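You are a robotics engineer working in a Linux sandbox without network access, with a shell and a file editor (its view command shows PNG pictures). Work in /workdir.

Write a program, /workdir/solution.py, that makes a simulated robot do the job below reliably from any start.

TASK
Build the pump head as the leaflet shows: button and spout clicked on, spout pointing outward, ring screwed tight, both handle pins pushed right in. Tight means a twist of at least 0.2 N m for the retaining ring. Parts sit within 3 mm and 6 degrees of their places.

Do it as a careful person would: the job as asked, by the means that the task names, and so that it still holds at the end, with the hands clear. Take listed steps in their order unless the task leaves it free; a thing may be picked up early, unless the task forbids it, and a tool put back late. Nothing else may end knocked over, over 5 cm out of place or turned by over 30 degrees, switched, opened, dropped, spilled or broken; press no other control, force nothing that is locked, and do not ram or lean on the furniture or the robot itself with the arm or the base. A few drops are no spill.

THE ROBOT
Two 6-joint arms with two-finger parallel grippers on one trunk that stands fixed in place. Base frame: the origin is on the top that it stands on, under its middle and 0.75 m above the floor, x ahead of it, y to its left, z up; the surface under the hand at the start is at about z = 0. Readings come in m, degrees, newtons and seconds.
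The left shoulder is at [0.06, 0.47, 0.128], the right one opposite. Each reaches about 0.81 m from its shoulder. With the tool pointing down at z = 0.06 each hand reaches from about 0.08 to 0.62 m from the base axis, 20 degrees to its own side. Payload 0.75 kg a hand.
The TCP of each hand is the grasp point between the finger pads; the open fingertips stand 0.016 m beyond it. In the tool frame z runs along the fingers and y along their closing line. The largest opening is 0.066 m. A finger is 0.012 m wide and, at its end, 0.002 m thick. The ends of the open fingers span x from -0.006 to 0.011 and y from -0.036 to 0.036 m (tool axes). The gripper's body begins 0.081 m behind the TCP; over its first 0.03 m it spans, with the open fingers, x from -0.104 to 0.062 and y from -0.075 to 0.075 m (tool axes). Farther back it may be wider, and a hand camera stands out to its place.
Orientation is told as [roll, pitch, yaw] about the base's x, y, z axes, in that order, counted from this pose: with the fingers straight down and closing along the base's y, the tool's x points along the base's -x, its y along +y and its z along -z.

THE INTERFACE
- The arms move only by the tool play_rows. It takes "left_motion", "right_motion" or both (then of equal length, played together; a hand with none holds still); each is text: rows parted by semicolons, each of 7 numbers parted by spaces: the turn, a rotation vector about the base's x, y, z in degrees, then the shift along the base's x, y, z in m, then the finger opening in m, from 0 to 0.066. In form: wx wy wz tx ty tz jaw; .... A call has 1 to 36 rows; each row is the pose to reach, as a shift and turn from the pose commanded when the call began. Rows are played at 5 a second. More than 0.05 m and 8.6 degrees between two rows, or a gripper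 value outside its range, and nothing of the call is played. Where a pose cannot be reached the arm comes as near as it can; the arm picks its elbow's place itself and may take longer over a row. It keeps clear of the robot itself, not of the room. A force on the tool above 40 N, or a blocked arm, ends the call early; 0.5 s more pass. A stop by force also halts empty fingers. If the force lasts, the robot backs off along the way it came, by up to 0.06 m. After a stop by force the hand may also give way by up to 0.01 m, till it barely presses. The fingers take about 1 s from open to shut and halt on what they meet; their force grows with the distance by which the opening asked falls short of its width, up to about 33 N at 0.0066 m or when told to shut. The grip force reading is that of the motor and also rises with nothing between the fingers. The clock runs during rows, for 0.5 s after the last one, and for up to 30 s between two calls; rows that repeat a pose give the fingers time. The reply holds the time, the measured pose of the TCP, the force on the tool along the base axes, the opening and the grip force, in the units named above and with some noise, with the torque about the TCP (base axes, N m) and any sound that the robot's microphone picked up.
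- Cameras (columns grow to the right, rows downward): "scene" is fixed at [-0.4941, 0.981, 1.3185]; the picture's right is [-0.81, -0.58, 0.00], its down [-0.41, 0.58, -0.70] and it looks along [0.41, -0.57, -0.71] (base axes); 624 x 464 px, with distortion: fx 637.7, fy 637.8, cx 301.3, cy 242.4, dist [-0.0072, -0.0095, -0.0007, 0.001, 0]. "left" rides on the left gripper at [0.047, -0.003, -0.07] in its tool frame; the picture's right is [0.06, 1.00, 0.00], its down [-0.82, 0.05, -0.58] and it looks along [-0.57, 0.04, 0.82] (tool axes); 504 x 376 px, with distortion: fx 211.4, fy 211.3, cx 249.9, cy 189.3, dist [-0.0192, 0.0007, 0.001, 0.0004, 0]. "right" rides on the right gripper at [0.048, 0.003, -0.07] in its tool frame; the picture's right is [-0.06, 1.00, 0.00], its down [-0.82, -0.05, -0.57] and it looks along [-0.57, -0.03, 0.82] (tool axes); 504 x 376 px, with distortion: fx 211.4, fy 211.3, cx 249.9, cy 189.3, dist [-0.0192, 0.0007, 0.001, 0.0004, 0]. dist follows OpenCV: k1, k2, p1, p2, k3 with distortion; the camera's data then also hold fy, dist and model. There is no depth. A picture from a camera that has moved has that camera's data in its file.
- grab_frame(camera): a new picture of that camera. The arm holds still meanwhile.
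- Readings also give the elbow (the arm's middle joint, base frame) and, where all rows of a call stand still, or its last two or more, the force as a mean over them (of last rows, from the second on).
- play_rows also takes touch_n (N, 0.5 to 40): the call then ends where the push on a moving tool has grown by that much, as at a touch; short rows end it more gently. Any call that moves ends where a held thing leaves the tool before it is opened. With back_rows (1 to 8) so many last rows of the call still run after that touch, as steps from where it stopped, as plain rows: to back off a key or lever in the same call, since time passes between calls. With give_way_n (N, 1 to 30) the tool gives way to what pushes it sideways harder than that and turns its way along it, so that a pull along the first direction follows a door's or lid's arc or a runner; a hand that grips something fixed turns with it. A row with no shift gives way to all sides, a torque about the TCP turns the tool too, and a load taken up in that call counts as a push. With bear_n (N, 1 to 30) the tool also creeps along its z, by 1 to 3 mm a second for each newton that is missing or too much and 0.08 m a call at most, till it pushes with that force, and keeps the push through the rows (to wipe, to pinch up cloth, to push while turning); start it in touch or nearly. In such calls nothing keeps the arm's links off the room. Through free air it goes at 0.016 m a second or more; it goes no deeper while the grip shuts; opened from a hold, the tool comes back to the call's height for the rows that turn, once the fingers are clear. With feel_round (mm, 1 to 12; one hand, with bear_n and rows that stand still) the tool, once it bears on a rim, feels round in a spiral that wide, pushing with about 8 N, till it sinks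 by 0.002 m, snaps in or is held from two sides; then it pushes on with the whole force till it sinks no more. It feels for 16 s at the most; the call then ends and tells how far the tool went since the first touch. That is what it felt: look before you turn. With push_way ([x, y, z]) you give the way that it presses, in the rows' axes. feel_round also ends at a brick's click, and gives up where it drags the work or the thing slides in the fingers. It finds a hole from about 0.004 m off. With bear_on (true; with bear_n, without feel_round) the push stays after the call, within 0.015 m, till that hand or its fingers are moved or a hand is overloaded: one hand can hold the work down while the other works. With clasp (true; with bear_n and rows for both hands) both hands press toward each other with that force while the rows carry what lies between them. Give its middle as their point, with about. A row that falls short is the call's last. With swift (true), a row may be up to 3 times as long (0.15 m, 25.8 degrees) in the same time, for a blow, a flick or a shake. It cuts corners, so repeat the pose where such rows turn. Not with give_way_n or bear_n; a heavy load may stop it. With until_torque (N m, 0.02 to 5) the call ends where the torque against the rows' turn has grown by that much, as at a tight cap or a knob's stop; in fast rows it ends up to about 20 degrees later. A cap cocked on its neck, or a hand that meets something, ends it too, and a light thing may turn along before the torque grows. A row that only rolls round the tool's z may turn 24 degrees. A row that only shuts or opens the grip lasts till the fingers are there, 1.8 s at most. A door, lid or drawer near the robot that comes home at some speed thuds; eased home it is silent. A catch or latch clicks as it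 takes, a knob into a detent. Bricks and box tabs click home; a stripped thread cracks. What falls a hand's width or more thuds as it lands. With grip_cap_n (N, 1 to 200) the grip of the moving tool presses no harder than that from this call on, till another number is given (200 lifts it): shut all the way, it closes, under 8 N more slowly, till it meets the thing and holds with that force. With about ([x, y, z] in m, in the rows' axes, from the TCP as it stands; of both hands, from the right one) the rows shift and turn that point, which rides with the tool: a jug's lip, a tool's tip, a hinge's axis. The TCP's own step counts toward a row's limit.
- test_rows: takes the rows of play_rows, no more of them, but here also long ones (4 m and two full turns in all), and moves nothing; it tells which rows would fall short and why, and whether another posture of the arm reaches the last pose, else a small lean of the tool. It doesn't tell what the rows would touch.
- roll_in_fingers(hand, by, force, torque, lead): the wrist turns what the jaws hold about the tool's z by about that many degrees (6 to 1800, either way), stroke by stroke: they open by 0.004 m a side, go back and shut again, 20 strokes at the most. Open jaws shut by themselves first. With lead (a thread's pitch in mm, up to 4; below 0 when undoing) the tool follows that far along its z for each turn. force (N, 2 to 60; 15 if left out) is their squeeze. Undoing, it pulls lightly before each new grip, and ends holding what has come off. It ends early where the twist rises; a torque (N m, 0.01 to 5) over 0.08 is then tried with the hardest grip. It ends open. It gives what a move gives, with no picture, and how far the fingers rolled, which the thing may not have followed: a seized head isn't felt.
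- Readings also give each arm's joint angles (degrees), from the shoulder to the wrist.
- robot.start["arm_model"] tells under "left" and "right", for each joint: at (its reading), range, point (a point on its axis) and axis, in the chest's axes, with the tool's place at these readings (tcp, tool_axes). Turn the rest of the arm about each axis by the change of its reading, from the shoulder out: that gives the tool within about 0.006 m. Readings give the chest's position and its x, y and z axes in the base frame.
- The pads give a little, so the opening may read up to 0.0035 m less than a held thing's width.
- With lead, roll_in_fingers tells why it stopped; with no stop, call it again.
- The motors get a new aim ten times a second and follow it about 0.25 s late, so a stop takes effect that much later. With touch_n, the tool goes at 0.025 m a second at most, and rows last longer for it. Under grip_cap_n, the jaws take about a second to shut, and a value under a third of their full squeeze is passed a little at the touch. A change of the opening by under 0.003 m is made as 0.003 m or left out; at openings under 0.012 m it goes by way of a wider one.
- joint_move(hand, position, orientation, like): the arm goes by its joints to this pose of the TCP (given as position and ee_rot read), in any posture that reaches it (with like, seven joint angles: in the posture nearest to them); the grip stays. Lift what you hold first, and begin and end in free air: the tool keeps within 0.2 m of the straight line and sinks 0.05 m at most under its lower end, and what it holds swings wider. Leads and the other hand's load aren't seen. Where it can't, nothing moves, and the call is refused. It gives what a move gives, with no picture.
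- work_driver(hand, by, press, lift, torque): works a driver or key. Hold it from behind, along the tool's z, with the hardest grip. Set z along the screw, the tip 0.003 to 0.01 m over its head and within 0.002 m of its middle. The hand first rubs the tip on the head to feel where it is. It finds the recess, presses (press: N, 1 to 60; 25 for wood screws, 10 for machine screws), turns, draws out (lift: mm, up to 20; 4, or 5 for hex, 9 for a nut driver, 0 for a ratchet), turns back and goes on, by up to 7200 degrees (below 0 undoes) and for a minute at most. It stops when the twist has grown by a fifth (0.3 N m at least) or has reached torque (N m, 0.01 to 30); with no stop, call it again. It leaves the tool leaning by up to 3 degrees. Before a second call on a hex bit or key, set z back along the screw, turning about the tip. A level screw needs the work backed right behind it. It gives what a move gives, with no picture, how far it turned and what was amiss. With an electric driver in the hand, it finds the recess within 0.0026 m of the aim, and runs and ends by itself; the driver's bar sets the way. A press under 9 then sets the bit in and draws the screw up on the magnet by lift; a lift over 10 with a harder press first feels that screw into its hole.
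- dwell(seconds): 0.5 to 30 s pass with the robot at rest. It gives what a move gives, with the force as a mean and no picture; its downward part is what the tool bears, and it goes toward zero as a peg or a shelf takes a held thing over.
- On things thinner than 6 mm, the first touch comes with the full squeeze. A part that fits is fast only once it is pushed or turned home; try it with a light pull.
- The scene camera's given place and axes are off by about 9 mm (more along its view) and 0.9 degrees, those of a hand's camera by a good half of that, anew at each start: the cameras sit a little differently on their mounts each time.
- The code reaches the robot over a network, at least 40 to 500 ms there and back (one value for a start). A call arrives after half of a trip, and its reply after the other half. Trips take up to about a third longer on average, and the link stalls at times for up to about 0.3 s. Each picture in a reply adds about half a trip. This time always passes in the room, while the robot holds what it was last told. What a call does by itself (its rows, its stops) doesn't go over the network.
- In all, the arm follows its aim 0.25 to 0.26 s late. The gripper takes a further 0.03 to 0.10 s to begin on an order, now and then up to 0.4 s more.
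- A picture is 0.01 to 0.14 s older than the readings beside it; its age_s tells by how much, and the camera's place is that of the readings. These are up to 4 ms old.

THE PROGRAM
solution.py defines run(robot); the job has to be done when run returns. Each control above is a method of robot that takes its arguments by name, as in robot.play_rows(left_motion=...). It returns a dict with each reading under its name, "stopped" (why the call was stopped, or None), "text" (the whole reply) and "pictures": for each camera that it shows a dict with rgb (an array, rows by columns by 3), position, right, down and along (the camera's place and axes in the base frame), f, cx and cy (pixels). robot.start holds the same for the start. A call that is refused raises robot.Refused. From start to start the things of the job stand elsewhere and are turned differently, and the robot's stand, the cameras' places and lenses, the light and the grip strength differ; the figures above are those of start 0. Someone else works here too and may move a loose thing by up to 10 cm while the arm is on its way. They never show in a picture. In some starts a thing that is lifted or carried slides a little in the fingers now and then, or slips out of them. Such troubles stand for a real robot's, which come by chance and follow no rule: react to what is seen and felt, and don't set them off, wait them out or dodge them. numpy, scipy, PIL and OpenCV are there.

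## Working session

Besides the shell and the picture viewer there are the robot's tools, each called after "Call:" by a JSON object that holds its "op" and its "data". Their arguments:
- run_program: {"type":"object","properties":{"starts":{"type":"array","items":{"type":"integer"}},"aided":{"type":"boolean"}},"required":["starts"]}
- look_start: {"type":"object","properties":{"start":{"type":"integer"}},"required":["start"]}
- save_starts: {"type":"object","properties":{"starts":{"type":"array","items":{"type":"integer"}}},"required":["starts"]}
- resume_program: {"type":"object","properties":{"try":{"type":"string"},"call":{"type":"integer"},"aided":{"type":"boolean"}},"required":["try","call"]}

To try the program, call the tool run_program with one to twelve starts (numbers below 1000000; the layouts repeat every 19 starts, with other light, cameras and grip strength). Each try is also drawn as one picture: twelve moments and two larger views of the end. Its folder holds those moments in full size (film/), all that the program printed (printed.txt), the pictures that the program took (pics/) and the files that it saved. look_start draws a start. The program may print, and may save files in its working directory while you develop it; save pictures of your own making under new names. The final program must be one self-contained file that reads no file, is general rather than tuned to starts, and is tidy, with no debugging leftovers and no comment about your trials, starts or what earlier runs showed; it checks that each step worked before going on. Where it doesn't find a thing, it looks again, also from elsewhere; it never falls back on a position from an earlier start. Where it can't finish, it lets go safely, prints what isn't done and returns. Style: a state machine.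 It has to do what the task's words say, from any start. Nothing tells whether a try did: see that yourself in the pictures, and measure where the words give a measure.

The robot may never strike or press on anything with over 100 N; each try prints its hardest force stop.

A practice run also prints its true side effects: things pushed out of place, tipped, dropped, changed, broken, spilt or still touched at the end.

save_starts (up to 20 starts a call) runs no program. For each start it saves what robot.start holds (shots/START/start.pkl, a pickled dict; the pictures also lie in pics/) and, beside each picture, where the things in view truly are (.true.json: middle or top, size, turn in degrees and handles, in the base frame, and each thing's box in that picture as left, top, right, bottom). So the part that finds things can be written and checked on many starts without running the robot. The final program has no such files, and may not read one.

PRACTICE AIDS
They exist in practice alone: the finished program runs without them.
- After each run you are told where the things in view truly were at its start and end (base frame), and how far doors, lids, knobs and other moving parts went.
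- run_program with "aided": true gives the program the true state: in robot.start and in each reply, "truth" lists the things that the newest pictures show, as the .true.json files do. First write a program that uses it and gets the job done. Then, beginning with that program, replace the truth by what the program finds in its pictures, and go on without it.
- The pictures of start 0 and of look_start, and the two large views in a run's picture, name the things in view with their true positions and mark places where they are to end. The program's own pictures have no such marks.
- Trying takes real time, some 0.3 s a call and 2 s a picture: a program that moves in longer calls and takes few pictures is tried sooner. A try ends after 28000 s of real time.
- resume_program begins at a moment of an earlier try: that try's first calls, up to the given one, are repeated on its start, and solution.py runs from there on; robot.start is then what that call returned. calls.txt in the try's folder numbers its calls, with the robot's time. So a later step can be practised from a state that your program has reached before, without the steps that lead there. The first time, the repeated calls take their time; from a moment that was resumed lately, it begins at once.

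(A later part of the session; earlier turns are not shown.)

```bash
cd /workdir/dev; export OMP_NUM_THREADS=1 OPENBLAS_NUM_THREADS=1 PYTHONPATH=.:$PYTHONPATH; cat sl.py | head -30; for s in 110 129 111; do echo == $s; grep -n -B12 -A3 "closed to" ../runs/050_start$s/log.txt | cut -c1-210 | head -24; done
```

```text
"short log: states with call numbers, watch depths, measures, troubles"
import sys,re
for run in sys.argv[1:]:
    out=[]
    for l in open(f'/workdir/runs/{run}/log.txt'):
        s=l.strip()
        if l.startswith('=='):
            p=l.split(); out.append('\n%s %s%s:'%(p[1],p[4],p[5].strip("[]'").join(' _')[:-1] if len(p)>5 else '') if p[4] in('insert','pinch','recover','search','relay') else '')
        elif s.startswith('watch') and '!!' not in s: out.append('%.0f'%float(re.search(r'\[([^]]*)\]',s).group(1).split()[2]))
        elif s.startswith('measure') and '!!' not in s: out.append('m(%s)'%' '.join(re.search(r'\[([^]]*)\]',s).group(1).split()[:3]))
        elif not l.startswith('   '): out.append('['+s+']')
    print(run,re.sub(' +',' ',' '.join(out)))
== 110
5-    locate ring lost False sc 0.73 at [ 241. -380.   10.] z [0. 0. 1.] true (242 -381 10 y129 t0)
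6-    locate button lost False sc 0.53 at [ 144. -159.   10.] z [-0. -0.  1.] true (145 -159 9 y37 t0)
7-    locate bellows lost False sc 0.56 at [135.  25.  25.] z [0. 0. 1.] true (136 26 23 y0 t0)
8-    locate valve lost False sc 0.58 at [360. 158.   9.] z [-0.93  0.17  0.33] true 
9-    locate pin lost False sc 0.55 at [313. 248.  16.] z [-0.01 -1.    0.02] true (316 246 16 y93 t91) (316 171 16 y93 t91)
10-    locate pin lost False sc 0.54 at [313. 173.  16.] z [ 0.   -1.   -0.02] true (316 246 16 y93 t91) (316 171 16 y93 t91)
11-    locate spout lost False sc 0.60 at [217. 290.  17.] z [-0.99 -0.1  -0.06] true (221 290 15 y-104 t92)
12-    locate spring lost False sc 0.58 at [ 76. 149.  17.] z [ 0. -0.  1.] true (80 149 17 y-105 t0)
13-== 48 t 95.8 arrange ['valve']
14-== 48 t 95.8 fetch ['valve']
15-    fit valve sc [0.64] paint 0.92 at [359. 157.  11.] yaw 168 true (362 158 9 y134 t73)
16-    fit valve sc [0.59 0.58] paint 0.92 at [359. 157.  10.] yaw 167 true (362 158 9 y134 t73)
17:    take !! the fingers closed to 14.7 mm on the valve left valve w 14.7 z [ 0.06 -0.02 -1.  ] held 
18:fetch: the fingers closed to 14.7 mm on the valve
19-== 59 t 145.8 recover ['valve']
20-== 64 t 152.5 arrange ['valve']
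21-== 64 t 152.5 fetch ['valve']
== 129
5-    locate ring lost False sc 0.76 at [ 241. -380.    9.] z [ 0. -0.  1.] true (242 -381 10 y129 t0)
6-    locate button lost False sc 0.60 at [ 144. -158.   10.] z [-0. -0.  1.] true (145 -159 9 y37 t0)
7-    locate bellows lost False sc 0.53 at [135.  24.  24.] z [0. 0. 1.] true (136 26 23 y0 t0)
8-    locate valve lost False sc 0.55 at [360. 159.   9.] z [-0.93  0.17  0.33] true (362 158 9 y134 t73)
9-    locate pin lost False sc 0.54 at [312. 248.  16.] z [-0.01 -1.    0.02] true (316 246 16 y93 t91) (316 171 16 y93 t91)
10-    locate pin lost False sc 0.53 at [312. 173.  17.] z [ 0.04 -1.   -0.06] true (316 246 16 y93 t91) (316 171 16 y93 t91)
11-    locate spout lost False sc 0.57 at [216. 290.  16.] z [-0.99 -0.1  -0.07] true (221 290 15 y-104 t92)
12-    locate spring lost False sc 0.55 at [ 76. 149.  17.] z [ 0. -0.  1.] true (80 149 17 y-105 t0)
13-== 48 t 92.2 arrange ['valve']
14-== 48 t 92.2 fetch ['valve']
15-    fit valve sc [0.6] paint 0.92 at [359. 157.  11.] yaw 171 true (362 158 9 y134 t73)
16-    fit valve sc [0.6  0.57] paint 0.88 at [359. 157.  11.] yaw 171 true (362 158 9 y134 t73)
17:    take !! the fingers closed to 14.4 mm on the valve left valve w 14.4 z [ 0.02 -0.03 -1.  ] held 
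18:fetch: the fingers closed to 14.4 mm on the valve
19-== 61 t 143.7 recover ['valve']
20-== 66 t 150.2 arrange ['valve']
21-== 66 t 150.2 fetch ['valve']
== 111
104-== 306 t 598.0 screw ['screw']
105-    fit housing sc [0.49] paint 0.78 at [203.  35.  39.] yaw -46 true (202 40 27 y43 t0)
106-    screw_stroke 0
107-    fit housing sc [0.45 0.44] paint 0.84 at [202.  39.  41.] yaw -98 true (201 43 27 y-10 t0)
108-== 331 t None arrange ['spout']
109-    fit housing sc [0.5] paint 0.87 at [202.  38.  39.] yaw -99 true (201 43 27 y-10 t0)
110-    fit housing sc [0.45 0.49] paint 0.88 at [202.  38.  40.] yaw -99 true (201 43 27 y-10 t0)
111-    take left housing w 59.3 z [-0.08 -0.16 -0.98] held [-0.5 -0.   0.4  0.3 -0.3  0.1]
112-    fit housing sc [0.47] paint 0.82 at [251.  -2.  39.] yaw -30 true (250 3 27 y59 t0)
113-== 349 t None fetch ['spout']
114-    fit spout sc [0.63] paint 0.75 at [300. 377.   8.] yaw -68 true (300 380 7 y-68 t90)
115-    fit spout sc [0.54 0.61] paint 0.75 at [300. 376.   8.] yaw -67 true (300 380 7 y-68 t90)
116:    take !! the fingers closed to 16.4 mm on the spout left spout w 16.4 z [-0.11  0.05 -0.99] held 
117:fetch: the fingers closed to 16.4 mm on the spout
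118-== 360 t 712.2 recover ['spout']
119-== 365 t 719.4 arrange ['spout']
120-== 365 t 719.4 fetch ['spout']
```

```bash
cd /workdir; cat src/75_grips.py src/30_models.py
```

```text
# ---------------------------------------------------------------------------------------------- grips

PAD_X, TIP_Z = 2.5, 16                                       # the middle and the end of the pads in the tool's frame
SPINS = np.arange(0, 360, 15)


class Grip:
    """A way to take a part: the pads close on a site whose z is a cylinder's axis, and reach past it by a depth."""

    def __init__(self, site, width, depth, spin=0, pitch=0, pad=PAD_X):
        self.site, self.width = site @ turn(EZ, spin), width
        self.held = shift(pad, 0, TIP_Z - depth) @ inverse(turn(EY, pitch) @ DOWN)       # the site in the tool's frame
        self.tool = self.site @ inverse(self.held)                                       # the tool in the part's frame
        self.wide = np.clip(width + 9, 13.5, OPEN)


def grips(site, width, depth, pitches=(0, 10, 20), spins=SPINS):
    """Families of grips, pitched either way; those of one family differ only by a turn about the site's axis."""
    pitches = sorted({sign * pitch for pitch in pitches for sign in (1, -1)} - {-180})
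    return [[Grip(site, width, depth, spin, pitch) for spin in spins] for pitch in pitches]


def singly(families):
    return [[grip] for family in families for grip in family]


def flanks(site, width, depth, spin=90, pitches=(90,)):
    """Grips from the flat sides of the spout."""
    return singly(grips(site, width, depth, pitches, [side + a for side in (spin, spin + 180) for a in (0, -12, 12)]))


FITTING = {                                                  # grips with which a part can go to its place
    'housing': grips(shift(z=50), 53.6, 3.5) + grips(shift(z=51.5), 53.6, 2.5, (30, 40)),
    'pump': grips(shift(z=60), 59.8, 6, (0, 10, 20, 30, 40)),
    'valve': grips(shift(z=29), 9.8, 4, (0, 10, 20, 30)),
    'spring': grips(shift(z=29), 23, 4, (0, 10, 20, 30)),
    'bellows': grips(shift(z=42.5), 11, 3.3),
    'button': grips(shift(z=11), 40, 5),
    'ring': grips(shift(z=11), 59.8, 6),
    'spout': singly(grips(shift(z=27), 16.8, 5, spins=(0, 180))),
    'handle': singly(grips(shift(-69.9, 0, 8), 12.6, 4.5, spins=(90, 270))),
    'pin': grips(shift(z=30.5), 12.6, 4, (60, 70, 80))[3:],
}
SHIFTING = {                                                 # grips with which it can be laid elsewhere or passed on
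    'valve': grips(shift(z=5), 5.2, 2.3, (65, 90, 115, 180)) + grips(shift(z=26), 9.8, 3, (45, 75, 105)),
    'spring': grips(shift(z=7), 23, 4, (65, 90, 115)) + grips(shift(z=27), 23, 4, (45,)),
    'bellows': grips(shift(z=14), 47.8, 5, (65, 90, 115, 160, 180)) + grips(shift(z=28), 47.8, 4, (0, 30, 40, 48, 54)),
    'button': grips(shift(z=1), 46.5, 5, (135, 155, 180)) + grips(shift(z=11), 40, 4, (30, 40, 50)),
    'ring': grips(shift(z=8), 59.8, 4, (135, 155, 180)) + grips(shift(z=11), 59.8, 4, (30, 40, 50)),
    'spout': sum((flanks(shift(x, 0, 26.8) @ ON_SIDE, 8.6, 4) for x in (19, 26, 31)), [])
             + flanks(shift(45, 0, 15) @ turn(EY, -19), 8.6, 4) + flanks(shift(z=5), 9.4, 4)
             + flanks(shift(z=17.5) @ ON_SIDE, 35, 4) + singly(grips(shift(z=4), 9.4, 4, (135, 160, 180), (0, 180))),
    'handle': singly(grips(shift(-69.9, 0, 8), 12.6, 4, (35, 50), (90, 270)))
              + singly(sum((grips(shift(-30, 47.7 * side, 8), 12.6, 4, (0, 20, 40), (0, 180))
                            + grips(shift(2, 47.7 * side, 7.2) @ ON_SIDE, 13.5, 6, (0, 25), (0, 90, 180, 270))
                            + grips(shift(-69.9, 22 * side, 7.2) @ ON_SIDE, 14.4, 4, (180,), (90, 270))
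                            for side in (1, -1)), [])),
    'pin': grips(shift(z=30.5), 12.6, 4, (0, 45, 90, 105, 120)) + grips(shift(z=7), 4.4, 2, (65, 90, 115, 180))
           + grips(shift(z=31.5), 12.6, 3, (90,), SPINS + 7.5),
}


def box_corners(box):
    return np.array(list(itertools.product(*box.T)))


def clearance(M, dots, shut, opened, load=None, mat=0):
    """How many mm the hand at pose M, its fingers between two openings, keeps from the mat and from some dots."""
    boxes = [*HAND_BOXES] + ([] if load is None else [load])
    tips = box_corners(np.array([(-2, -opened / 2 - 2, TIP_Z), (8, opened / 2 + 2, TIP_Z)]))
    least = apply(M, np.vstack([tips, *map(box_corners, boxes)]) * MM)[:, 2].min() / MM - mat
    points = M[:3, :3].T @ (dots - M[:3, 3]).T / MM
    x, y, back = points[0], abs(points[1]), TIP_Z - points[2]
    fingers = np.max([-back, back - 97, 0.94 * (-2 - 0.36 * back - x), x - 8 - 0.2 * back,
                      0.92 * (y - opened / 2 - 2 - 0.43 * back), shut / 2 + 0.1 * back - y], 0)
    gaps = [np.maximum(low[:, None] - points, points - high[:, None]).max(0) for low, high in boxes]
    return np.min([fingers, *gaps], initial=least)


def over_mat(M, opening):
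    """A tool pose, lifted if need be till the hand clears the mat."""
    return shift(z=max(0, -clearance(M, np.zeros((0, 3)), opening, opening))) @ M


def cramped(M, dots, grip, opened, mat=0):
    """The cost of the lack of room for a grip; endless if the hand would run into something."""
    room = clearance(M, dots, grip.width, opened, mat=mat)
    return 2 * ramp(room, 7, 0) ** 2 + 3 * ramp(room, 0.5, -1) if room > -1 else np.inf
# --------------------------------------------------------------------------------------------- models

PAINTS = ['black', 'gloss', 'slate', 'grey', 'white', 'steel', 'red', 'orange', 'yellow', 'green']


def finger(side):
    """A finger in the tool's frame when the grip is shut."""
    loops = []
    for z, bulge in ((-80, 0), (-60, 5), (-53, 7), (-47, 6), (-41, 3.2), (-37, 0), (16, 0)):
        d = 16 - z
        far, near, outer = -1.9 - 0.36 * min(d, 72), 7.9 + 0.2 * min(d, 72) + bulge, 2 + 0.43 * min(d, 60)
        loop = np.array([(far, 0.1 * d, z), (near, 0.12 * d, z), (near, outer, z), (far, outer, z)])
        loops.append((loop * [1, side, 1])[::side])
    return Shape(black=[skin(loops)])


FINGERS = {side: finger(side) for side in (1, -1)}
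HAND_BOXES = np.array([[(28, -26, -101), (78, 26, -58)], [(-104, -75, -200), (62, 75, -81)]])   # camera, body
HAND_BODY = Shape(black=[box(*ends.T.ravel()) for ends in HAND_BOXES])


@functools.lru_cache(8)
def hand(opening):
    return HAND_BODY.joined([(shape, shift(y=side * opening / 2)) for side, shape in FINGERS.items()])


@functools.lru_cache(8)
def hand_dots(opening):
    dots = hand(opening).dots
    return np.vstack([dots[::12], dots[dots[:, 2] > -0.03]])


def housing():
    body = lathe([(56, 0), (56, 25.2), (53.9, 27.3), (40.1, 27.3), (40.1, 43.8), (38.3, 45.6), (26.7, 45.6), (26.7, 54),
                  (24.7, 54), (24.7, 14), (8.5, 14), (8.5, 25.8), (4.2, 25.8), (4.2, 14)], 40)
    socket = lathe([(11.7, 16), (11.7, 30), (5, 30), (5, 18)], 20, (64.2, 0, 0))
    pieces = [body, socket, box(50, 74.8, -11, 11, 10.6, 16.8), box(-74.4, -50, -15.2, 15.2, 9, 25.9)]
    for s in (1, -1):
        pieces += [box(-9.1, 9.1, 38.5 * s, 41 * s, 25, 44), box(10.3, 14.7, 42 * s, 51.5 * s, 25, 35.4)]
    return Shape(gloss=pieces)


def handle():
    path = np.vstack([(9.7, 47.7), arc((-45.6, 23.4), 24.3, 90, 180, 7),
                      arc((-45.6, -23.4), 24.3, 180, 270, 7), (9.7, -47.7)])
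    section = np.array([(-6.3, 0), (6.3, 0), (6.3, 14.4), (-6.3, 14.4)])
    holes = [lathe([(2.6, 41.35), (2.6, 54.05)], 12, (0, 0, 7.8), turn(EX, 90 * s)) for s in (1, -1)]
    return Shape(slate=[sweep(np.c_[path, np.zeros(len(path))], section, EZ)] + holes)


def spout():
    path = np.vstack([(0, 26.8), arc((32.5, 15), 11.8, 90, 19, 6), (46.9, 9.4)])
    hub = lathe([(4.7, 0), (4.7, 11.2), (8.4, 11.2), (8.4, 31.5), (7.3, 34), (4.9, 35)], 16)
    return Shape(black=[hub], steel=[sweep(np.insert(path, 1, 0, 1), circle(4.3, 12), EY)])


def tray():
    posts = [lathe([(7, 7), (7, 21.2), (3, 21.2), (3, 9)], 16, (-35.1, -75.1, 0)),
             lathe([(8.8, 7), (8.8, 17)], 16, (-35.1, -10, 0)),
             lathe([(11, 7), (11, 21.5), (5.1, 21.5), (5.1, 9)], 20, (-12, 65, 0)), box(-42, -31.7, 59, 71, 7, 29.7)]
    posts += [box(36 + 2.5 * s, 36 + 7.5 * s, y - 2, y + 2, 7, 18) for y in (-66, -51, 9, 24) for s in (1, -1)]
    return Shape(grey=[box(-70, 70, -110, 110, 0, 8)], white=posts)


SHAPES = {
    'housing': housing(), 'handle': handle(), 'spout': spout(), 'tray': tray(),
    'valve': Shape(orange=[lathe([(2.6, 0), (2.6, 13), (8.2, 13), (8.2, 14.6), (4.9, 14.6), (4.9, 34)], 16)]),
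    'spring': Shape(steel=[hoop([(11.5, 0), (11.5, 34), (10.1, 34), (10.1, 0)], 20)]),
    'bellows': Shape(white=[lathe([(23.9, 0), (23.9, 37.7), (5.5, 37.7), (5.5, 46)], 32)]),
    'button': Shape(red=[lathe([(23.9, 0), (23.9, 1.5), (20.9, 1.5), (19.6, 18)], 32)]),
    'ring': Shape(grey=[hoop([(29.9, 0), (29.8, 19), (21, 19), (21, 17.4), (28, 17.4), (28, 0)])]),
    'pin': Shape(steel=[lathe([(1.3, 0), (2.3, 1.5), (2.3, 25)], 12)],
                 yellow=[lathe([(6.2, 24.2), (6.2, 34.4), (3.5, 34.7)], 16)]),
}
```

```bash
cd /workdir/runs; sed -n 17,45p 050_start110/log.txt | cut -c1-200; echo; sed -n 17,36p 050_start129/log.txt | cut -c1-200; echo; sed -n 116,130p 050_start111/log.txt | cut -c1-200; echo; grep -n -v "^   " 050_start128/log.txt | grep -v "==" | cut -c1-200
```

```text
    take !! the fingers closed to 14.7 mm on the valve left valve w 14.7 z [ 0.06 -0.02 -1.  ] held 
fetch: the fingers closed to 14.7 mm on the valve
== 59 t 145.8 recover ['valve']
== 64 t 152.5 arrange ['valve']
== 64 t 152.5 fetch ['valve']
    fit valve sc [0.66] paint 0.90 at [360. 156.  11.] yaw 172 true (362 157 9 y134 t73)
    fit valve sc [0.65 0.65] paint 0.92 at [360. 156.  11.] yaw 171 true (362 157 9 y134 t73)
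    take left valve w 8.6 z [ 0.62 -0.14 -0.77] held [ 0.2  0.   0.  -0.2  0.3  0.1]
== 77 t None fetch ['valve']
== 77 t None insert ['valve']
    fit housing sc [0.41] paint 0.75 at [333.  30.  27.] yaw -129 true (338 28 27 y-40 t0)
    fit housing sc [0.4] paint 0.77 at [333.  30.  27.] yaw -129 true (338 28 27 y-40 t0)
    watch 87 [-0.6  0.1 76.   0.3  2.8  0.3] sc [0.43 0.57 0.43 0.49 0.6  0.67] true (338 28 108 y-98 t5) | (338 28 27 y-40 t0)
    watch 90 [-3.6  1.1 20.3 -0.2  5.5  0.8] sc [0.38 0.45 0.4  0.61 0.64 0.62] true (339 29 52 y-98 t2) | (338 28 27 y-40 t0)
    watch 94 [-0.3  0.1 15.7 -0.1  1.2  0.3] sc [0.39 0.46 0.44 0.61 0.63 0.63] true (338 27 47 y-98 t3) | (338 28 27 y-40 t0)
    watch 97 [-1.2 -0.1  5.2 -0.  -0.2 -0.6] sc [0.42 0.42 0.61 0.53 0.56 0.58] true (338 27 37 y-99 t4) | (338 26 27 y-40 t0)
== 99 t 214.6 check ['valve']
    fit housing sc [0.5  0.41] paint 0.90 at [334.  25.  28.] yaw -129 true (338 27 27 y-40 t0)
    measure valve off [ 0.3 -0.1 -0.6 -0.4  0.4 -0.1] sc [0.69 0.72] paint 0.82 true (338 27 31 y-102 t0) | (338 27 27 y-40 t0)
== 101 t None arrange ['spring']
== 101 t None fetch ['spring']
    fit spring sc [0.53] paint 0.85 at [ 76. 147.  16.] yaw 14 true (80 149 17 y-105 t0)
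    fit spring sc [0.54 0.64] paint 0.88 at [ 74. 147.  17.] yaw 10 true (80 149 17 y-105 t0)
    take left spring w 22.7 z [-0.47 -0.11 -0.88] held [-0.2 -0.  -1.6  0.9 -3.1  1.4]
== 115 t None fetch ['spring']
== 115 t None insert ['spring']
    fit housing sc [0.4] paint 0.85 at [334.  28.  26.] yaw -129 true (338 27 27 y-40 t0)
    fit housing sc [0.4] paint 0.83 at [333.  28.  26.] yaw -129 true (338 27 27 y-40 t0)
    watch 126 [-0.4  0.1 73.   0.1  0.  -0.1] sc [0.38 0.38 0.48 0.36 0.64 0.51] true (337 28 111 y-6 t2) | (338 27 27 y-40 t0)

    take !! the fingers closed to 14.4 mm on the valve left valve w 14.4 z [ 0.02 -0.03 -1.  ] held 
fetch: the fingers closed to 14.4 mm on the valve
== 61 t 143.7 recover ['valve']
== 66 t 150.2 arrange ['valve']
== 66 t 150.2 fetch ['valve']
    fit valve sc [0.68] paint 0.89 at [359. 157.  12.] yaw 168 true (362 158 9 y132 t73)
    fit valve sc [0.61 0.61] paint 0.92 at [360. 157.  12.] yaw 170 true (362 158 9 y132 t73)
    take left valve w 8.4 z [ 0.61 -0.18 -0.77] held [-0.2 -0.1 -0.4  0.2 -0.1 -0.1]
== 77 t None fetch ['valve']
== 77 t None insert ['valve']
    fit housing sc [0.45] paint 0.78 at [333.  31.  26.] yaw -129 true (338 28 27 y-40 t0)
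    fit housing sc [0.48] paint 0.74 at [332.  31.  27.] yaw -129 true (338 28 27 y-40 t0)
    watch 88 [ 0.1  0.7 75.6  0.   3.1  0.4] sc [0.5  0.55 0.35 0.5  0.67 0.78] true (338 28 108 y-98 t4) | (338 28 27 y-40 t0)
    watch 91 [-2.6 -0.6 19.8 -0.2  3.7  1.5] sc [0.42 0.41 0.4  0.64 0.62 0.6 ] true (337 29 52 y-99 t1) | (338 28 27 y-40 t0)
    watch 94 [-0.7  0.1 15.2 -0.1  0.3  0.3] sc [0.46 0.46 0.42 0.62 0.63 0.62] true (339 28 47 y-100 t3) | (338 28 27 y-40 t0)
    watch 97 [-1.4 -0.6  4.2 -0.1  0.1 -0. ] sc [0.46 0.47 0.58 0.62 0.64 0.62] true (337 28 36 y-100 t3) | (338 27 27 y-40 t0)
== 99 t 205.6 check ['valve']
    fit housing sc [0.46 0.47] paint 0.86 at [334.  26.  27.] yaw -129 true (337 28 27 y-40 t0)
    measure valve off [ 0.2 -0.2 -0.4 -0.5  0.6 -0.1] sc [0.69 0.74] paint 0.91 true (337 28 31 y-101 t0) | (337 28 27 y-40 t0)
== 101 t None arrange ['spring']

    take !! the fingers closed to 16.4 mm on the spout left spout w 16.4 z [-0.11  0.05 -0.99] held 
fetch: the fingers closed to 16.4 mm on the spout
== 360 t 712.2 recover ['spout']
== 365 t 719.4 arrange ['spout']
== 365 t 719.4 fetch ['spout']
    fit spout sc [0.62] paint 0.78 at [301. 378.   8.] yaw -66 true (300 381 7 y-66 t90)
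    fit spout sc [0.53 0.55] paint 0.77 at [301. 378.   8.] yaw -66 true (300 381 7 y-66 t90)
    take left spout w 8.5 z [-0.04  0.07 -1.  ] held [ 1.4 -0.  -0.8 -0.7  0.2  0.1]
== 374 t None fetch ['spout']
    take right spout w 16.5 z [-0.23  0.71 -0.67] held [ 0.1 -0.   0.1  0.   0.5  0.3]
== 393 t None fetch ['spout']
== 393 t None insert ['spout']
    fit housing sc [0.52] paint 0.75 at [250.  -1.  38.] yaw -30 true (250 3 27 y59 t0)
    fit housing sc [0.51] paint 0.74 at [250.  -1.  38.] yaw -30 true (250 3 27 y59 t0)
    watch 406 [-0.1 -1.6 75.6  0.3 -0.1 -0.4] sc [0.52 0.49 0.5  0.47 0.66 0.84] true (322 -42 112 y57 t1) | (250 3 27 y59 t0)

49:fetch: the bellows is not where it was
85:insert: the bellows does not go in
151:fetch: the right arm cannot reach there
252:The pump head is built.
```

```bash
cd /workdir; cat src/82_plans.py
```

```text
# ------------------------------------------------------------------------------------------- planning

# A part's seats in the housing; how far out along its axis it enters and is fed to; how well it is aimed;
# the cost of a view that is good enough for that; and how far from its seat it may end up.
Fit = collections.namedtuple('Fit', 'seats entry stages tolerance view leeway')
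FITS = {
    'valve': Fit([shift(z=14)], 12, [4], [0.6, 0.6, 1, 1.5, 1.5, 30], 1.5, [3, 3, 3]),
    'spring': Fit([shift(z=20)], 9, [3], [0.8, 0.8, 1, 1.5, 1.5, 30], 1.5, [3, 3, 3]),
    'bellows': Fit([shift(z=20)], 34, [28, 15, 1.5], [0.5, 0.5, 1, 0.7, 0.7, 30], 1.5, [3, 3, 3]),
    'button': Fit([shift(z=58)], 8, [2], [0.5, 0.5, 1, 1, 1, 30], 1.5, [4, 4, 4]),
    'ring': Fit([shift(z=52)], 10, [0.5], [0.5, 0.5, 1, 0.6, 0.6, 30], 1.5, [3, 3, 3]),
    'spout': Fit([shift(64.2, 0, 18.9)], 11, [6], [0.4, 0.4, 1, 1, 1, 1], 1, [4, 4, 4]),
    'handle': Fit([shift(z=27.7)], 16.5, [5, 0.5], [1, 0.8, 1, 0.6, 0.6, 0.6], 1, [1.8, 3, 3]),
    'pin': Fit([shift(0, side * 30, 35.7) @ turn(EX, -side * 90) for side in (1, -1)],
               24, [20, 13, 5], [0.4, 0.4, 1, 1, 1, 30], 0.75, [3, 3, 18]),
}
HANDLE_GAP = 4                                               # the handle comes down this far short of its stops
APPROACH = shift(-18, 0, -50)                                # from a grip to the pose at which its thing is looked at
STANCES = np.array([pose(p=MIDDLE + spot) @ turn(EZ, yaw)
                    for spot in grid((0.17, 0.02), (0.21, 0.02), (0, 1)) for yaw in range(0, 360, 30)])
MEETINGS = np.array([pose(p=MIDDLE + spot + EZ * z) @ turn(EZ, yaw) @ turn(EX, roll) @ turn(EY, pitch)
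                     for spot in grid((0.1, 0.1), (0.1, 0.1), (0, 1)) for z in (0.09, 0.14, 0.2, 0.3)
                     for yaw, roll, pitch in grid((40, 20), (15, 15), (20, 20))])
LOOKOUTS = lookouts((30, 42, 54, 66), (140, 165, 200, 245, 300))
PIN_HEAD = shift(z=35)

# A way for a part into a hand; if the other hand passes it on, that hand's grip and the pose at which they meet.
Route = collections.namedtuple('Route', 'cost arm grip tool first meeting')
# A way to work on the pump, with poses in the housing's frame.
Option = collections.namedtuple('Option', 'cost arm grip tool above seat route')


def effort(arm, M):
    """The cost of one or many tool poses: the arm's strain and the tool's lean."""
    lean = np.arccos(np.clip(-M[..., 2, 2], -1, 1)) / DEG
    return arm.strain(M) + np.where(lean < 56, (lean / 25) ** 2, np.inf)


def price(option, stances):
    """The cost of an option with the pump at one or many poses."""
    return option.cost + effort(option.arm, stances @ option.tool) + 0.3 * option.arm.strain(stances @ option.above)


class Planner(Bench):
    """Chooses hands, grips and places."""

    def takings(self, thing, families):
        """For each free arm and each family of grips, the easiest way to take a thing where it lies."""
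        dots, mat = self.obstacles(thing.centre(), thing), thing.lowest() / MM * (thing.lowest() < 5 * MM)
        for arm, family in itertools.product(self.free_arms(), families):
            tools = thing.value @ np.array([grip.tool for grip in family])
            cost, k = cheapest(effort(arm, tools) + 0.3 * arm.strain(tools @ APPROACH),
                               lambda k: cramped(tools[k], dots, family[k], family[k].wide, mat))
            if k is not None:
                yield Route(cost, arm, family[k], family[k].tool, None, None)

    def room(self, thing, grip):
        """How many mm a hand with some grip on a thing keeps from the other things."""
        M = thing.value @ grip.tool
        return clearance(M, self.obstacles(M[:3, 3], thing), grip.width, grip.wide, mat=-5)

    def holds(self, thing, families=()):
        """The ways to have a part in a hand with a grip of some families, or with any; the easiest first."""
        arm, families = self.holder(thing), families or SHIFTING[thing.kind] + FITTING[thing.kind]
        if arm:
            return [Route(0, arm, arm.grip, inverse(arm.point()), None, None) for f in families if arm.grip in f]
        return sorted(self.takings(thing, families), key=first)

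    def passing(self, giving, grips):
        """The easiest way for the other hand to take a part over with one of some grips, or None."""
        giver, taker, dots = giving.arm, giving.arm.other, self.obstacles()
        fingers, best = apply(giving.tool, hand_dots(round(giving.grip.width + 6))), None
        for grip in grips:
            a, b = giving.tool[:3, 2], grip.tool[:3, 2]
            room = min(clearance(grip.tool @ back, fingers, grip.width, grip.wide, mat=-1000)
                       for back in (np.eye(4), APPROACH)) if angle(a, b) > 70 else 0
            least = 4 + giving.cost + 3 * ramp(room, 8, 2) + (angle(b, -EZ) / 25) ** 2
            if room > 2 and (best is None or least < best.cost - 1):
                across = unit(b - a) * giver.side
                up = unit(np.cross(across, np.cross(0.01 * giving.tool[:3, 0] - a - b, across)))
                X = MEETINGS @ inverse(pose(np.c_[np.cross(across, up), across, up], grip.site[:3, 3]))
                hands = (giver, X @ giving.tool), (taker, X @ grip.tool), (taker, X @ grip.tool @ APPROACH)
                over_pump = ramp(np.linalg.norm(X[:, :2, 3] - self.pump.value[:2, 3], axis=1), 0.13, 0.06)
                cost, k = cheapest(sum(arm.strain(M) for arm, M in hands) + 6 * X[:, 2, 3] + over_pump, lambda k: max(
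                    0 if clearance(M[k], dots, 0, OPEN) > 25 else np.inf for _, M in hands))
                if k is not None and (best is None or least + cost < best.cost):
                    best = Route(least + cost, taker, grip, grip.tool, giving.grip, X[k])
        return best

    def free_seats(self, kind):
        return [seat for seat in FITS[kind].seats
                if all(t.kind != kind or distance(M, seat) > 30 for t, M in self.fitted.items())]

    def seat_of(self, part, slack=1):
        """The free seat in which a part sits, by what was last seen and heard of it; else None."""
        for seat in [] if part.unfit else self.free_seats(part.kind):
            M = inverse(self.pump.value @ seat) @ part.value
            turned = angle(M[:3, 2], EZ) if part.kind in ROUND else np.linalg.norm(log_turn(M[:3, :3])) / DEG
            if max(*abs(M[:3, 3]) / MM / FITS[part.kind].leeway, turned / (10 if part.kind == 'pin' else 6)) < slack:
                return seat

    def on_pump(self, part):
        under = relief([self.pump])[cells(part.dots())]
        return np.any((under > 0) & (part.dots()[:, 2] > 18 * MM))

    def fittings(self, thing):
        """The options for bringing a part to a free seat: at once, or else by way of the other hand."""
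        options = self.seatings(thing, self.holds(thing, FITTING[thing.kind]))
        if all(option.cost + (angle(option.tool[:3, 2], -EZ) / 25) ** 2 > 3 for option in options):
            givings = [way for way in self.holds(thing) if self.holder(thing) or self.room(thing, way.grip) > 2]
            for family in FITTING[thing.kind]:
                routes = filter(None, (self.passing(giving, family) for giving in givings))
                options += self.seatings(thing, sorted(itertools.islice(routes, 4), key=first)[:2])
        return options

    def seatings(self, thing, routes):
        fit, options, spins = FITS[thing.kind], [], SPINS if thing.kind in ROUND else [0]
        for route, seat, spin in itertools.product(routes, self.free_seats(thing.kind), spins):
            seat = shift(-HANDLE_GAP * (thing.kind == 'handle')) @ seat @ turn(EZ, spin)
            tool, outside = seat @ shift(z=fit.stages[-1]) @ route.tool, seat @ shift(z=fit.entry + 9)
            if tool[2, 2] < -0.55:
                cost = route.cost / 2 + cramped(tool, self.pump.shape.dots, route.grip, route.grip.width + 4)
                above = shift(z=SAFE_HEIGHT + 6 - outside[2, 3] / MM) @ outside @ route.tool
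                options.append(Option(cost, route.arm, route.grip, tool, above, seat, route))
        return [option for option in options if option.cost < np.inf]

    def pokings(self, arm, seat):
        """The options for pushing on the head of a pin with an edge of the shut fingers."""
        head, options = seat @ PIN_HEAD, []
        for swing, lean, (spin, x) in itertools.product(range(-30, 31, 15), (30, 40, 50), ((0, 7.9), (180, -1.9))):
            edge, slant = shift(x, 0, TIP_Z), turn(EZ, heading(head[:3, 2]) + swing) @ turn(EY, lean) @ turn(EZ, spin)
            tool = pose(p=head[:3, 3] - MM * EZ) @ slant @ DOWN @ inverse(edge)
            above = pose(p=0.03 * head[:3, 2] + 0.05 * EZ) @ tool
            options.append(Option((swing / 30) ** 2 + (50 - lean) / 30, arm, Grip(edge, 0, 0), tool, above, seat, None))
        return options

    def screwings(self):
        """The options for taking the ring from straight above."""
        grips = [Grip(shift(z=62), 59.8, 5, spin, pad=0) for spin in range(0, 360, 5)]
        return [Option(0, arm, grip, grip.tool, grip.tool @ shift(z=-35), None, None)
                for arm in self.arms for grip in grips]

    def easiest(self, options):
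        """The cost of the best of some options with the pump where it stands, and that option."""
        def hindrance(k):
            option = options[k]
            M = self.pump.value @ option.tool
            tight = 0.5 * cramped(M, self.obstacles(M[:3, 3], self.pump), option.grip, option.grip.width + 4)
            if not option.route or tight == np.inf:
                return tight
            return tight + 2 * max(0, self.lookout_for(option)[0] - FITS[self.part.kind].view)

        cost, k = cheapest(np.array([price(option, self.pump.value) for option in options]), hindrance)
        return cost, None if k is None else options[k]

    def crowding(self, stances):
        """The cost of places for the pump that are out of the way or near other things."""
        dots, spots = self.obstacles(but=self.pump), stances[:, :2, 3]
        room = 118 if any(t.kind == 'ring' for t in self.fitted) else 90
        gaps = [cKDTree(dots[dots[:, 2] > low * MM, :2]).query(spots)[0] / MM - radius
                for low, radius in ((0, 60), (8.5, 80), (24, room), (120, 135))]
        return np.sum(((spots - MIDDLE[:2]) / 0.13) ** 2, 1) + 2 * ramp(np.min(gaps, 0), 12, -25), np.min(gaps[:2], 0)

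    def trouble_at(self, stance, teams):
        """The cost of a step with the pump at some pose, with all that would hinder the hands and their sight."""
        now, self.pump.value = self.pump.value, stance
        cost = min(sum(self.easiest(role)[0] for role in team) for team in teams)
        self.pump.value = now
        return cost

    def pump_move(self, teams, urge):
        """A better place for the pump, if moving it is worth while: arm, grip and goal; else None.

        Each team lists roles that have to be filled at once, and each role lists its options."""
        stances = np.vstack([[self.pump.value], STANCES])
        costs, gaps = self.crowding(stances)
        staying = urge + costs[0] + 2 * self.trouble_at(self.pump.value, teams)
        stances, costs = STANCES[gaps[1:] > 5], costs[1:][gaps[1:] > 5]
        least = np.min([sum(functools.reduce(np.minimum, (price(o, stances) for o in role), np.inf + costs)
                            for role in team) for team in teams], 0)
        families = FITTING['pump' if any(t.kind == 'ring' for t in self.fitted) else 'housing']
        routes = list(self.takings(self.pump, singly(families)))
        if not routes:
            return None
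        carrying = 0.25 * np.array([route.cost + effort(route.arm, stances @ route.tool) for route in routes])
        costs += carrying.min(0) + 2 * np.linalg.norm(stances[:, :3, 3] - self.pump.value[:3, 3], axis=1)
        rough, best = costs + 2 * least, (staying - 2.5, None)
        for _ in range(16):
            k = rough.argmin()
            if rough[k] < best[0]:
                route, total = routes[carrying[:, k].argmin()], costs[k] + 2 * self.trouble_at(stances[k], teams)
                best = min(best, (total, (route.arm, route.grip, stances[k])), key=first)
                rough[np.linalg.norm((stances - stances[k])[:, :2] * [1, 1, 1, 8], axis=(1, 2)) < 0.6] = np.inf
        return best[1]

    def lookout_for(self, option):
        """The cost of the pose from which the other hand best sees a part about to enter its seat, and that pose."""
        part, watcher, around = self.part.shape, option.arm.other, self.pump.dots()
        goal = self.pump.value @ option.seat @ shift(z=FITS[self.part.kind].entry + 2.5)
        M, target = goal @ option.route.tool, apply(goal, part.centre * [0, 0, 0.5])
        around = around[np.linalg.norm(around - target, axis=1) < 0.02 + part.radius]
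        marks = np.vstack([apply(goal, part.dots[part.few]), around[np.linspace(0, len(around) - 1, 140).astype(int)]])
        covers = np.vstack([hand(round(option.grip.width)).triangles(M), part.triangles(goal),
                            self.pump.shape.triangles(self.pump.value)])
        worker = [apply(N, hand_dots(OPEN)) for N in (M, self.pump.value @ option.tool, self.pump.value @ option.above)]
        dots = np.vstack([self.obstacles(target), *worker])
        poses = pose(p=target) @ LOOKOUTS
        cameras = (poses @ watcher.mount.value)[:, :3, 3]

        def unseen(k):
            if clearance(poses[k], dots, OPEN, OPEN) < 12:
                return np.inf
            x, y, z = apply(inverse(poses[k] @ watcher.mount.value), marks).T
            blocks = np.vstack([covers, hand(OPEN).triangles(poses[k])]) - cameras[k]
            seen = (abs(x) < 1.1 * z) & (abs(y) < 0.8 * z) & ~hidden(marks - cameras[k], blocks)
            return -0.7 * np.log(np.clip(seen.reshape(2, -1).mean(1) / 0.35, 0.01, 1)).sum()

        blur = np.linalg.norm(cameras - target, axis=1) / (0.4 + abs(unit(cameras - target) @ M[:3, 1]))
        cost, k = cheapest(0.3 * watcher.strain(poses) + np.log(blur / 0.1), unseen)
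        return cost, None if k is None else poses[k]

    def free_spot(self, arm):
        """A pose in which to lay the load on the bare mat, with the hand upright, where it is easy to take again."""
        def awkward(M):
            tool = M @ inverse(arm.point())
            return angle(tool[:3, 2], -EZ) + 3 * distance(tool, over_mat(tool, arm.grip.wide))

        shape, dots, spins = arm.load.shape, self.obstacles(), SPINS if arm.load.kind in ROUND else [0]
        M = min((laid(shape, rest @ turn(EZ, spin)) for rest in RESTS[arm.load.kind] for spin in spins), key=awkward)
        steps = np.repeat(grid((0.18, 0.02), (0.3, 0.02), (0, 1)), 12, 0)
        goals = np.array([pose(p=MIDDLE + 0.15 * arm.side * EY + step) @ turn(EZ, 30 * k) @ M
                          for k, step in enumerate(steps)])
        tools = goals @ inverse(arm.point())
        outlines = goals[:, :2, :3] @ shape.dots[shape.few[::2]].T + goals[:, :2, 3:]
        free = cKDTree(dots[:, :2]).query(outlines.transpose(0, 2, 1), distance_upper_bound=0.06)[0].min(1)
        costs = np.sum((steps / 0.12) ** 2, 1) + np.where(free > 0.012, 10 * ramp(free, 0.06, 0.012), np.inf)
        _, k = cheapest(costs + arm.strain(tools), lambda k: cramped(tools[k], dots, arm.grip, OPEN, -100))
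        if k is None:
            raise Trouble(f'there is no free spot for the {arm.load.kind}')
        return goals[k]
```

```bash
cd /workdir; cat src/80_bench.py
```

```text
# ------------------------------------------------------------------------------------------ the bench

SURVEY = [(0, 220, 200, -120, 15), (15, 200, 240, -30, -10), (40, 280, 240, 0, -10), (70, 440, 240, -30, -10),
          (65, 420, 220, 50, 0), (40, 360, 220, -70, 10), (25, 250, 200, 100, 15)]
SAFE_HEIGHT = 85                                             # above everything that may stand on the mat
SNUG = [0.8, 0.25, 1.2, 0.8, 0.8, 1.5, 3.5]                  # how well a load's place in the fingers is known
SLIPPED = [3, 0.25, 3, 1, 10, 3, 12]
LARGE = ['tray', 'housing', 'handle', 'ring', 'button', 'bellows']
SMALL = ['valve', 'pin', 'pin', 'spout', 'spring']
LEAST_SCORES = collections.defaultdict(lambda: 0.37, housing=0.22, tray=0.27, pin=0.3, spout=0.3)


def lookouts(tilts, distances):
    """Tool poses from which the hand's camera looks at the origin."""
    to_tool = DOWN @ turn(EY, 15) @ shift(-47, 0, 70)
    return np.array([turn(EZ, around) @ turn(EY, tilt) @ shift(z=away) @ turn(EZ, roll) @ to_tool
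                     for around in range(0, 360, 20) for tilt in tilts for away in distances
                     for roll in (0, 35, -35, 180, 145, -145)])


OVERLOOKS = lookouts((25, 40), (240, 280))


class LoadFit:
    """The load of a hand, as its own camera and maybe others show it."""

    def __init__(self, arm, own, views):
        self.arm, self.camera = arm, own.camera
        self.site = Node(self.tool() @ arm.held)
        self.sights = [Sight(view, arm.load.shape, self.site, inverse(arm.grip.site), choose=self.stress, most=MOST)
                       for view in views]

    def stress(self, points, contour):
        """The tip of a pin matters most."""
        return 1 + 2 * (points[:, 2] < 2 * MM) * (self.arm.load.kind == 'pin')

    def tool(self):
        return self.camera.value @ inverse(self.arm.mount.value)

    def held(self):
        return inverse(self.tool()) @ self.site.value

    def tie(self, sigma):
        """The tie that keeps the load where it was taken: along and about the tool's axes, and about the site's."""
        def misses():
            d, axis = gap(self.held(), self.arm.taken), self.arm.taken[:3, 2]
            return np.r_[d[:3] / MM, (d[3:] - axis * (axis @ d[3:])) / DEG, axis @ d[3:] / DEG] / sigma
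        return Tie([self.site, self.camera], misses)

    def search(self, sights):
        """Tries the ways in which the load may have turned and slid between the pads, coarsely and then finely."""
        R, sights = self.tool()[:3, :3], sorted(sights, key=lambda sight: sight.node is not self.site)
        self.site.value = self.tool() @ self.arm.taken
        for fineness, reach, step, blur in ((4, 6, 1, 1.5), (1.5, 3, 0.33, 0.6)):
            shifts = grid((reach, step), (0, 1), (reach, step)) * MM @ R.T
            if self.arm.load.kind not in ROUND:
                slide(sights, [self.site.value @ turn(EZ, a * fineness) for a in range(-9, 10)], shifts, blur=blur)
            poses = [nudge(self.site.value, np.r_[0, 0, 0, R[:, 1] * a * fineness * DEG]) for a in range(-6, 7)]
            slide(sights, poses, shifts, blur=blur)

    def take_over(self, slipped):
        arm = self.arm
        arm.held = self.held()
        arm.taken = arm.held if slipped else arm.taken
        arm.load.value = arm.pose() @ arm.point()


class Bench:
    """The two arms and the things before them."""

    def __init__(self, robot):
        self.robot = robot
        self.arms = left, right = [Arm(robot, name) for name in SIDES]
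        left.other, right.other = right, left
        self.things = [Thing(kind) for kind in LARGE + SMALL]
        self.pump, self.fitted = self.thing('housing'), {}   # the fitted parts, with their poses in the housing
        self.part = None                                     # the part whose turn it is
        self.ground, self.scenery = np.ones(PLAN.shape[:2], np.uint8), np.zeros((0, 3))

    def thing(self, kind):
        return next((t for t in self.things if t.kind == kind), None)

    def holder(self, thing):
        return next((arm for arm in self.arms if arm.load and arm.load is thing), None)

    def free_arms(self):
        return [arm for arm in self.arms if not arm.load]

    def standing(self):
        return [t for t in self.things if not t.lost and not self.holder(t)]

    def join(self, thing, M):
        """Counts a part as one with the housing from now on, at a pose in the housing's frame."""
        self.things.remove(thing)
        self.fitted[thing] = M
        self.reshape()

    def single_out(self, thing):
        """Counts a fitted part as a thing of its own again."""
        thing.value = self.pump.value @ self.fitted.pop(thing)
        self.things.append(thing)
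        self.reshape()

    def reshape(self):
        outer = [(t.shape, M) for t, M in self.fitted.items() if t.kind not in ('valve', 'spring')]
        self.pump.shape = SHAPES['housing'].joined(outer)

    def obstacles(self, near=None, but=None):
        """Dots on all that a hand has to keep clear of; dense only about one place, if one is given."""
        dots = np.vstack([t.dots() for t in self.standing() if t is not but] + [self.scenery[:0]])
        if near is None:
            return np.vstack([dots[::5], self.scenery])
        away = np.linalg.norm(dots[:, :2] - near[:2], axis=1)
        scenery = self.scenery[np.linalg.norm(self.scenery[:, :2] - near[:2], axis=1) < 0.3]
        return np.vstack([dots[away < 0.07], dots[(away >= 0.07) & (away < 0.3)][::8], scenery])

    # ---- looking

    def sweep(self, arm):
        """Views of an arm's half of the bench; the arm begins and ends parked."""
        views = []
        for place in SURVEY:
            arm.swing(arm.joints(polar(arm.side, *place)))
            views.append(arm.look())
        arm.swing(arm.joints(parking(arm)))
        return views

    def take_stock(self):
        """Looks the bench over with both hand cameras, finds how the arms are off and where the things lie."""
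        views = [arm.view(self.robot.start['pictures'][arm.name], arm.q, arm.opening) for arm in self.arms]
        for arm in self.arms:
            arm.home(arm.joints(parking(arm)))
        for arm in self.arms:
            views += self.sweep(arm)
            arm.find_mount([view for view in views if view.eye is arm])
        line_up(views)
        for kinds, reaches in ((LARGE, (6, 4, 3)), (SMALL, (3, 2))):
            for thing in (t for t in self.things if t.kind in kinds):
                self.locate(thing, views)
                if thing.kind == 'tray':
                    self.ground = open_ground(views, self.standing())
            bundle(views, self.standing(), reaches)
        for thing in self.things:                            # what is not found is first sought about the tray
            thing.last_seen = self.thing('tray').last_seen if thing.lost else thing.centre()
        self.ground = open_ground(views, self.standing())
        self.scenery = scenery(self.ground)
        for arm in self.arms:
            arm.walls = walls(self.ground, arm.side)

    def locate(self, thing, views, within=np.inf, hints=()):
        """Looks for a lost thing in some views, within a distance of where it was."""
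        beyond = np.linalg.norm(PLAN - thing.last_seen[:2], axis=2) - within
        found = find(thing, views, self.standing(), cv2.erode(self.ground, disc(0.01)) * (beyond < 0.03), hints)
        if found and found.score > 0.85 * LEAST_SCORES[thing.kind] and beyond[cells(found.centre())] < 0:
            thing.value, thing.lost = found.value, False
            if thing is self.pump:
                self.refit(thing, views, 4, None)

    def overlook(self, place, count, blindness=lambda camera: 0):
        """Views of a place from above, from several sides, by the free hand that is best placed for it."""
        poses, views = pose(p=place * [1, 1, 0]) @ OVERLOOKS, []
        arm = min(self.free_arms(), key=lambda arm: np.percentile(arm.strain(poses).clip(0, 9), 20))
        self.park(arm.other)
        dots = np.vstack([self.obstacles(), arm.other.dots()])
        cameras, costs = (poses @ arm.mount.value)[:, :3, 3], arm.strain(poses)
        for _ in range(count):
            _, k = cheapest(costs, lambda k: blindness(cameras[k]) if clearance(poses[k], dots, OPEN, OPEN) > 15
                            else np.inf)
            if k is not None:
                self.travel(arm, poses[k], OPEN)
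                views.append(arm.look())
                costs = costs + 4 * ramp(np.linalg.norm(cameras - cameras[k], axis=1), 0.2, 0)
        return views

    def inspect(self, part):
        """Views of a part on the pump, from the sides on which the pump hides it least."""
        marks, covers = part.dots()[part.shape.few], self.pump.shape.triangles(self.pump.value)
        return self.overlook(part.centre(), 2, lambda camera: 12 * hidden(marks - camera, covers - camera).mean())

    def refit(self, thing, views, reach=12, turns=(0, -6, 6, -12, 12)):
        """Fits a thing to some views near where it was; returns False if they show that it is not there.

        With no turns to try, it may be turned any way."""
        for arm in self.arms:
            if arm.load:
                arm.load.value = arm.pose() @ arm.point()
        before, sights = thing.value, sights_of(thing, views, [t for t in self.things if not t.lost])
        if len(paint_marks(sights)) < 4:
            return True
        shifts = grid(*[(reach, 1 + reach / 40)] * 2, (3 + reach / 8, 3)) * MM
        upright = thing.kind in ROUND and abs(before[2, 2]) > 0.9
        slide(sights, [before] if upright or turns is None else [thing.spun(a) for a in turns], shifts)
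        if turns is None:
            orient(sights)
        adjust(sights, [thing.resting(sinking=3)])
        if not shown(thing, sights):
            thing.value = before
            return False
        thing.last_seen = thing.centre()
        return True

    def fit(self, thing, *details, **more):
        if not self.refit(thing, *details, **more):
            thing.mirages.append(thing.centre())
            raise Lost(thing)

    def refit_tray(self, part, views):
        """Fits the tray to the views that placed a part on it or beside it; what else lies on it moves along."""
        tray = self.thing('tray')
        if not tray.lost and cv2.dilate(footprint(tray), disc(0.03))[cells(part.centre())]:
            before, under = tray.value, footprint(tray)
            riders = [t for t in self.standing() if t not in (tray, part) and under[cells(t.centre())]]
            self.refit(tray, views, 4, [0])
            for thing in riders:
                thing.value = tray.value @ inverse(before) @ thing.value

    def fit_load(self, arm, view):
        """Finds how the load sits in the fingers, from the hand's own picture."""
        load = LoadFit(arm, view, [view])
        sights = load.sights + [Sight(view, t.shape, fixed(t), weight=0) for t in self.standing() if t is self.pump]
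        view.camera.free = False
        adjust(sights, [load.tie(SNUG)])
        load.take_over(improve(sights, [load.tie(SLIPPED)], lambda: load.search(sights), 0.1, load.sights))

    def fit_offer(self, giver, views):
        """Finds a load that is held out to the other hand, as that hand's joints have it, in the views of both."""
        own, fingers = giver.look(), []
        load = LoadFit(giver, own, [*views, own])
        for view in views:
            view.camera.free = False
            giver.other.cover(view)
            fingers += giver.hand_sights(view, own.camera)
        sights, reckoned = load.sights + fingers, own.camera.value
        ties = [tie(own.camera, reckoned, [4, 4, 4, 0.8, 0.8, 0.8])]

        def place(slipped=True):
            own.camera.value = reckoned
            if slipped:
                load.search(load.sights[-1:])
            slide(sights, [load.site.value], grid(*[(12, 1.5)] * 3) * MM, [own.camera], 2)

        place(False)
        adjust(sights, ties + [load.tie(SNUG)])
        load.take_over(improve(sights, ties + [load.tie(SLIPPED)], place, 0.03, load.sights))
        giver.load.value = load.tool() @ giver.point()

    # ---- moving

    def travel(self, arm, M, opening=None, floor=SAFE_HEIGHT):
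        """Takes the hand to a pose by the first way that keeps well clear of all, or else by the clearest."""
        if arm.joints(M) is None:
            raise Trouble(f'the {arm.name} arm cannot reach there')
        dots, load = np.vstack([self.obstacles(), arm.other.dots()]), arm.load_box()
        widths = min(arm.opening, opening or OPEN), max(arm.opening, opening or 0)
        ends = [(N, clearance(N, dots, *widths, load)) for N in (arm.pose(), M)]
        aside = min(10, arm.leeway(arm.pose(), arm.q), arm.leeway(M, arm.joints(M)))

        def lack(q):
            N = arm.tool(q)
            wanted = min([14] + [room - 1 + 0.1 * distance(N, end) for end, room in ends])
            return max(wanted - clearance(N, dots, *widths, load), 1.5 * (aside - 1 - arm.leeway(N, q)))

        best = 9, None
        for corners in detours(arm, M, floor * (np.linalg.norm(gap(M, arm.pose())[:2]) > 0.04)):
            path = np.array([arm.q] + joint_path([arm.q] + corners))
            best = min(best, (max(map(lack, [*path, *(path[1:] + path[:-1]) / 2])), corners), key=first)
            if best[0] <= 0:
                break
        if best[1] is None:
            raise Trouble(f'the {arm.name} arm finds no clear way')
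        arm.swing(*best[1], opening=opening)

    def park(self, arm):
        """Takes an arm out of the other one's way."""
        if distance(arm.pose(), parking(arm)) > 40:
            self.travel(arm, parking(arm))


def detours(arm, M, floor):
    """Ways to a pose that rise to a height or more, as the joint readings at their corners; the plainest first.

    A way may begin by backing off, pass the arm's parking place or one farther out, and end along the fingers."""
    heights = [height for height in (0, 40, SAFE_HEIGHT, 105, 130, 160, 200, 240) if height >= floor]
    passes = [], [polar(arm.side, 30, 310, 190)], [parking(arm)]
    for passed, out, back, height in itertools.product(passes, (0, 50), (0, 50), heights):
        start, end = arm.pose() @ shift(z=-out), M @ shift(z=-back)
        corners = [arm.joints(start) if out else arm.q, arm.raised(start, height), *map(arm.joints, passed),
                   arm.raised(end, height), arm.joints(end), arm.joints(M)]
        if all(q is not None for q in corners):
            yield corners


def parking(arm):
    return polar(arm.side, 5, 240, 240) @ shift(z=100 if arm.load else 0)


def paint_marks(sights):
    return [mark for sight, others in (covering(sights) if sights else []) for mark in sight.paint_marks(others)]


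def shown(thing, sights):
    """Whether the pictures show a thing's edges and paints where it is thought to be; no clear view may deny it."""
    score = min([mean_score(sights)] + [1.6 * sight.score for sight in sights if sight.count > 25])
    return score > LEAST_SCORES[thing.kind] * thing.clearness() and np.mean(paint_marks(sights) + [0]) > 0.35


def walls(ground, side):
    """How far ahead and how far to one side a wall may stand: just beyond the mat's edges."""
    ahead, aside = PLAN[ground.sum(1) * CELL > 0.2, 0, 0], side * PLAN[0, ground.sum(0) * CELL > 0.15, 1]
    return min(ahead.max(initial=0.5), 0.66) + 0.027, min(aside.max(initial=0.57), 0.64) + 0.027


def scenery(ground):
    """Dots on the robot's column and on a slope, as steep as the leaflet, that rises over all unknown ground."""
    depth = cv2.distanceTransform(1 - ground, cv2.DIST_L2, 3)[::5, ::5] * CELL
    k = (depth > 0) & (depth < 0.15) & (PLAN[::5, ::5, 0] > -0.08)
    column = [circle(np.interp(z, (0.065, 0.12), (0.05, 0.02)), 16) + z * EZ for z in np.arange(0, 0.4, 0.015)]
    return np.vstack([np.c_[PLAN[::5, ::5][k], 0.02 + 1.5 * depth[k]], *column])
```

```bash
cd /workdir; cp solution.py /tmp/final_051.py; cp -r src /tmp/src_051; grep -n "open(\|pickle\|truth\|import " solution.py
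```

```text
5:import collections
6:import functools
7:import itertools
8:import re
10:import cv2
11:import numpy as np
12:from scipy.spatial import cKDTree
13:from scipy.spatial.transform import Rotation
```

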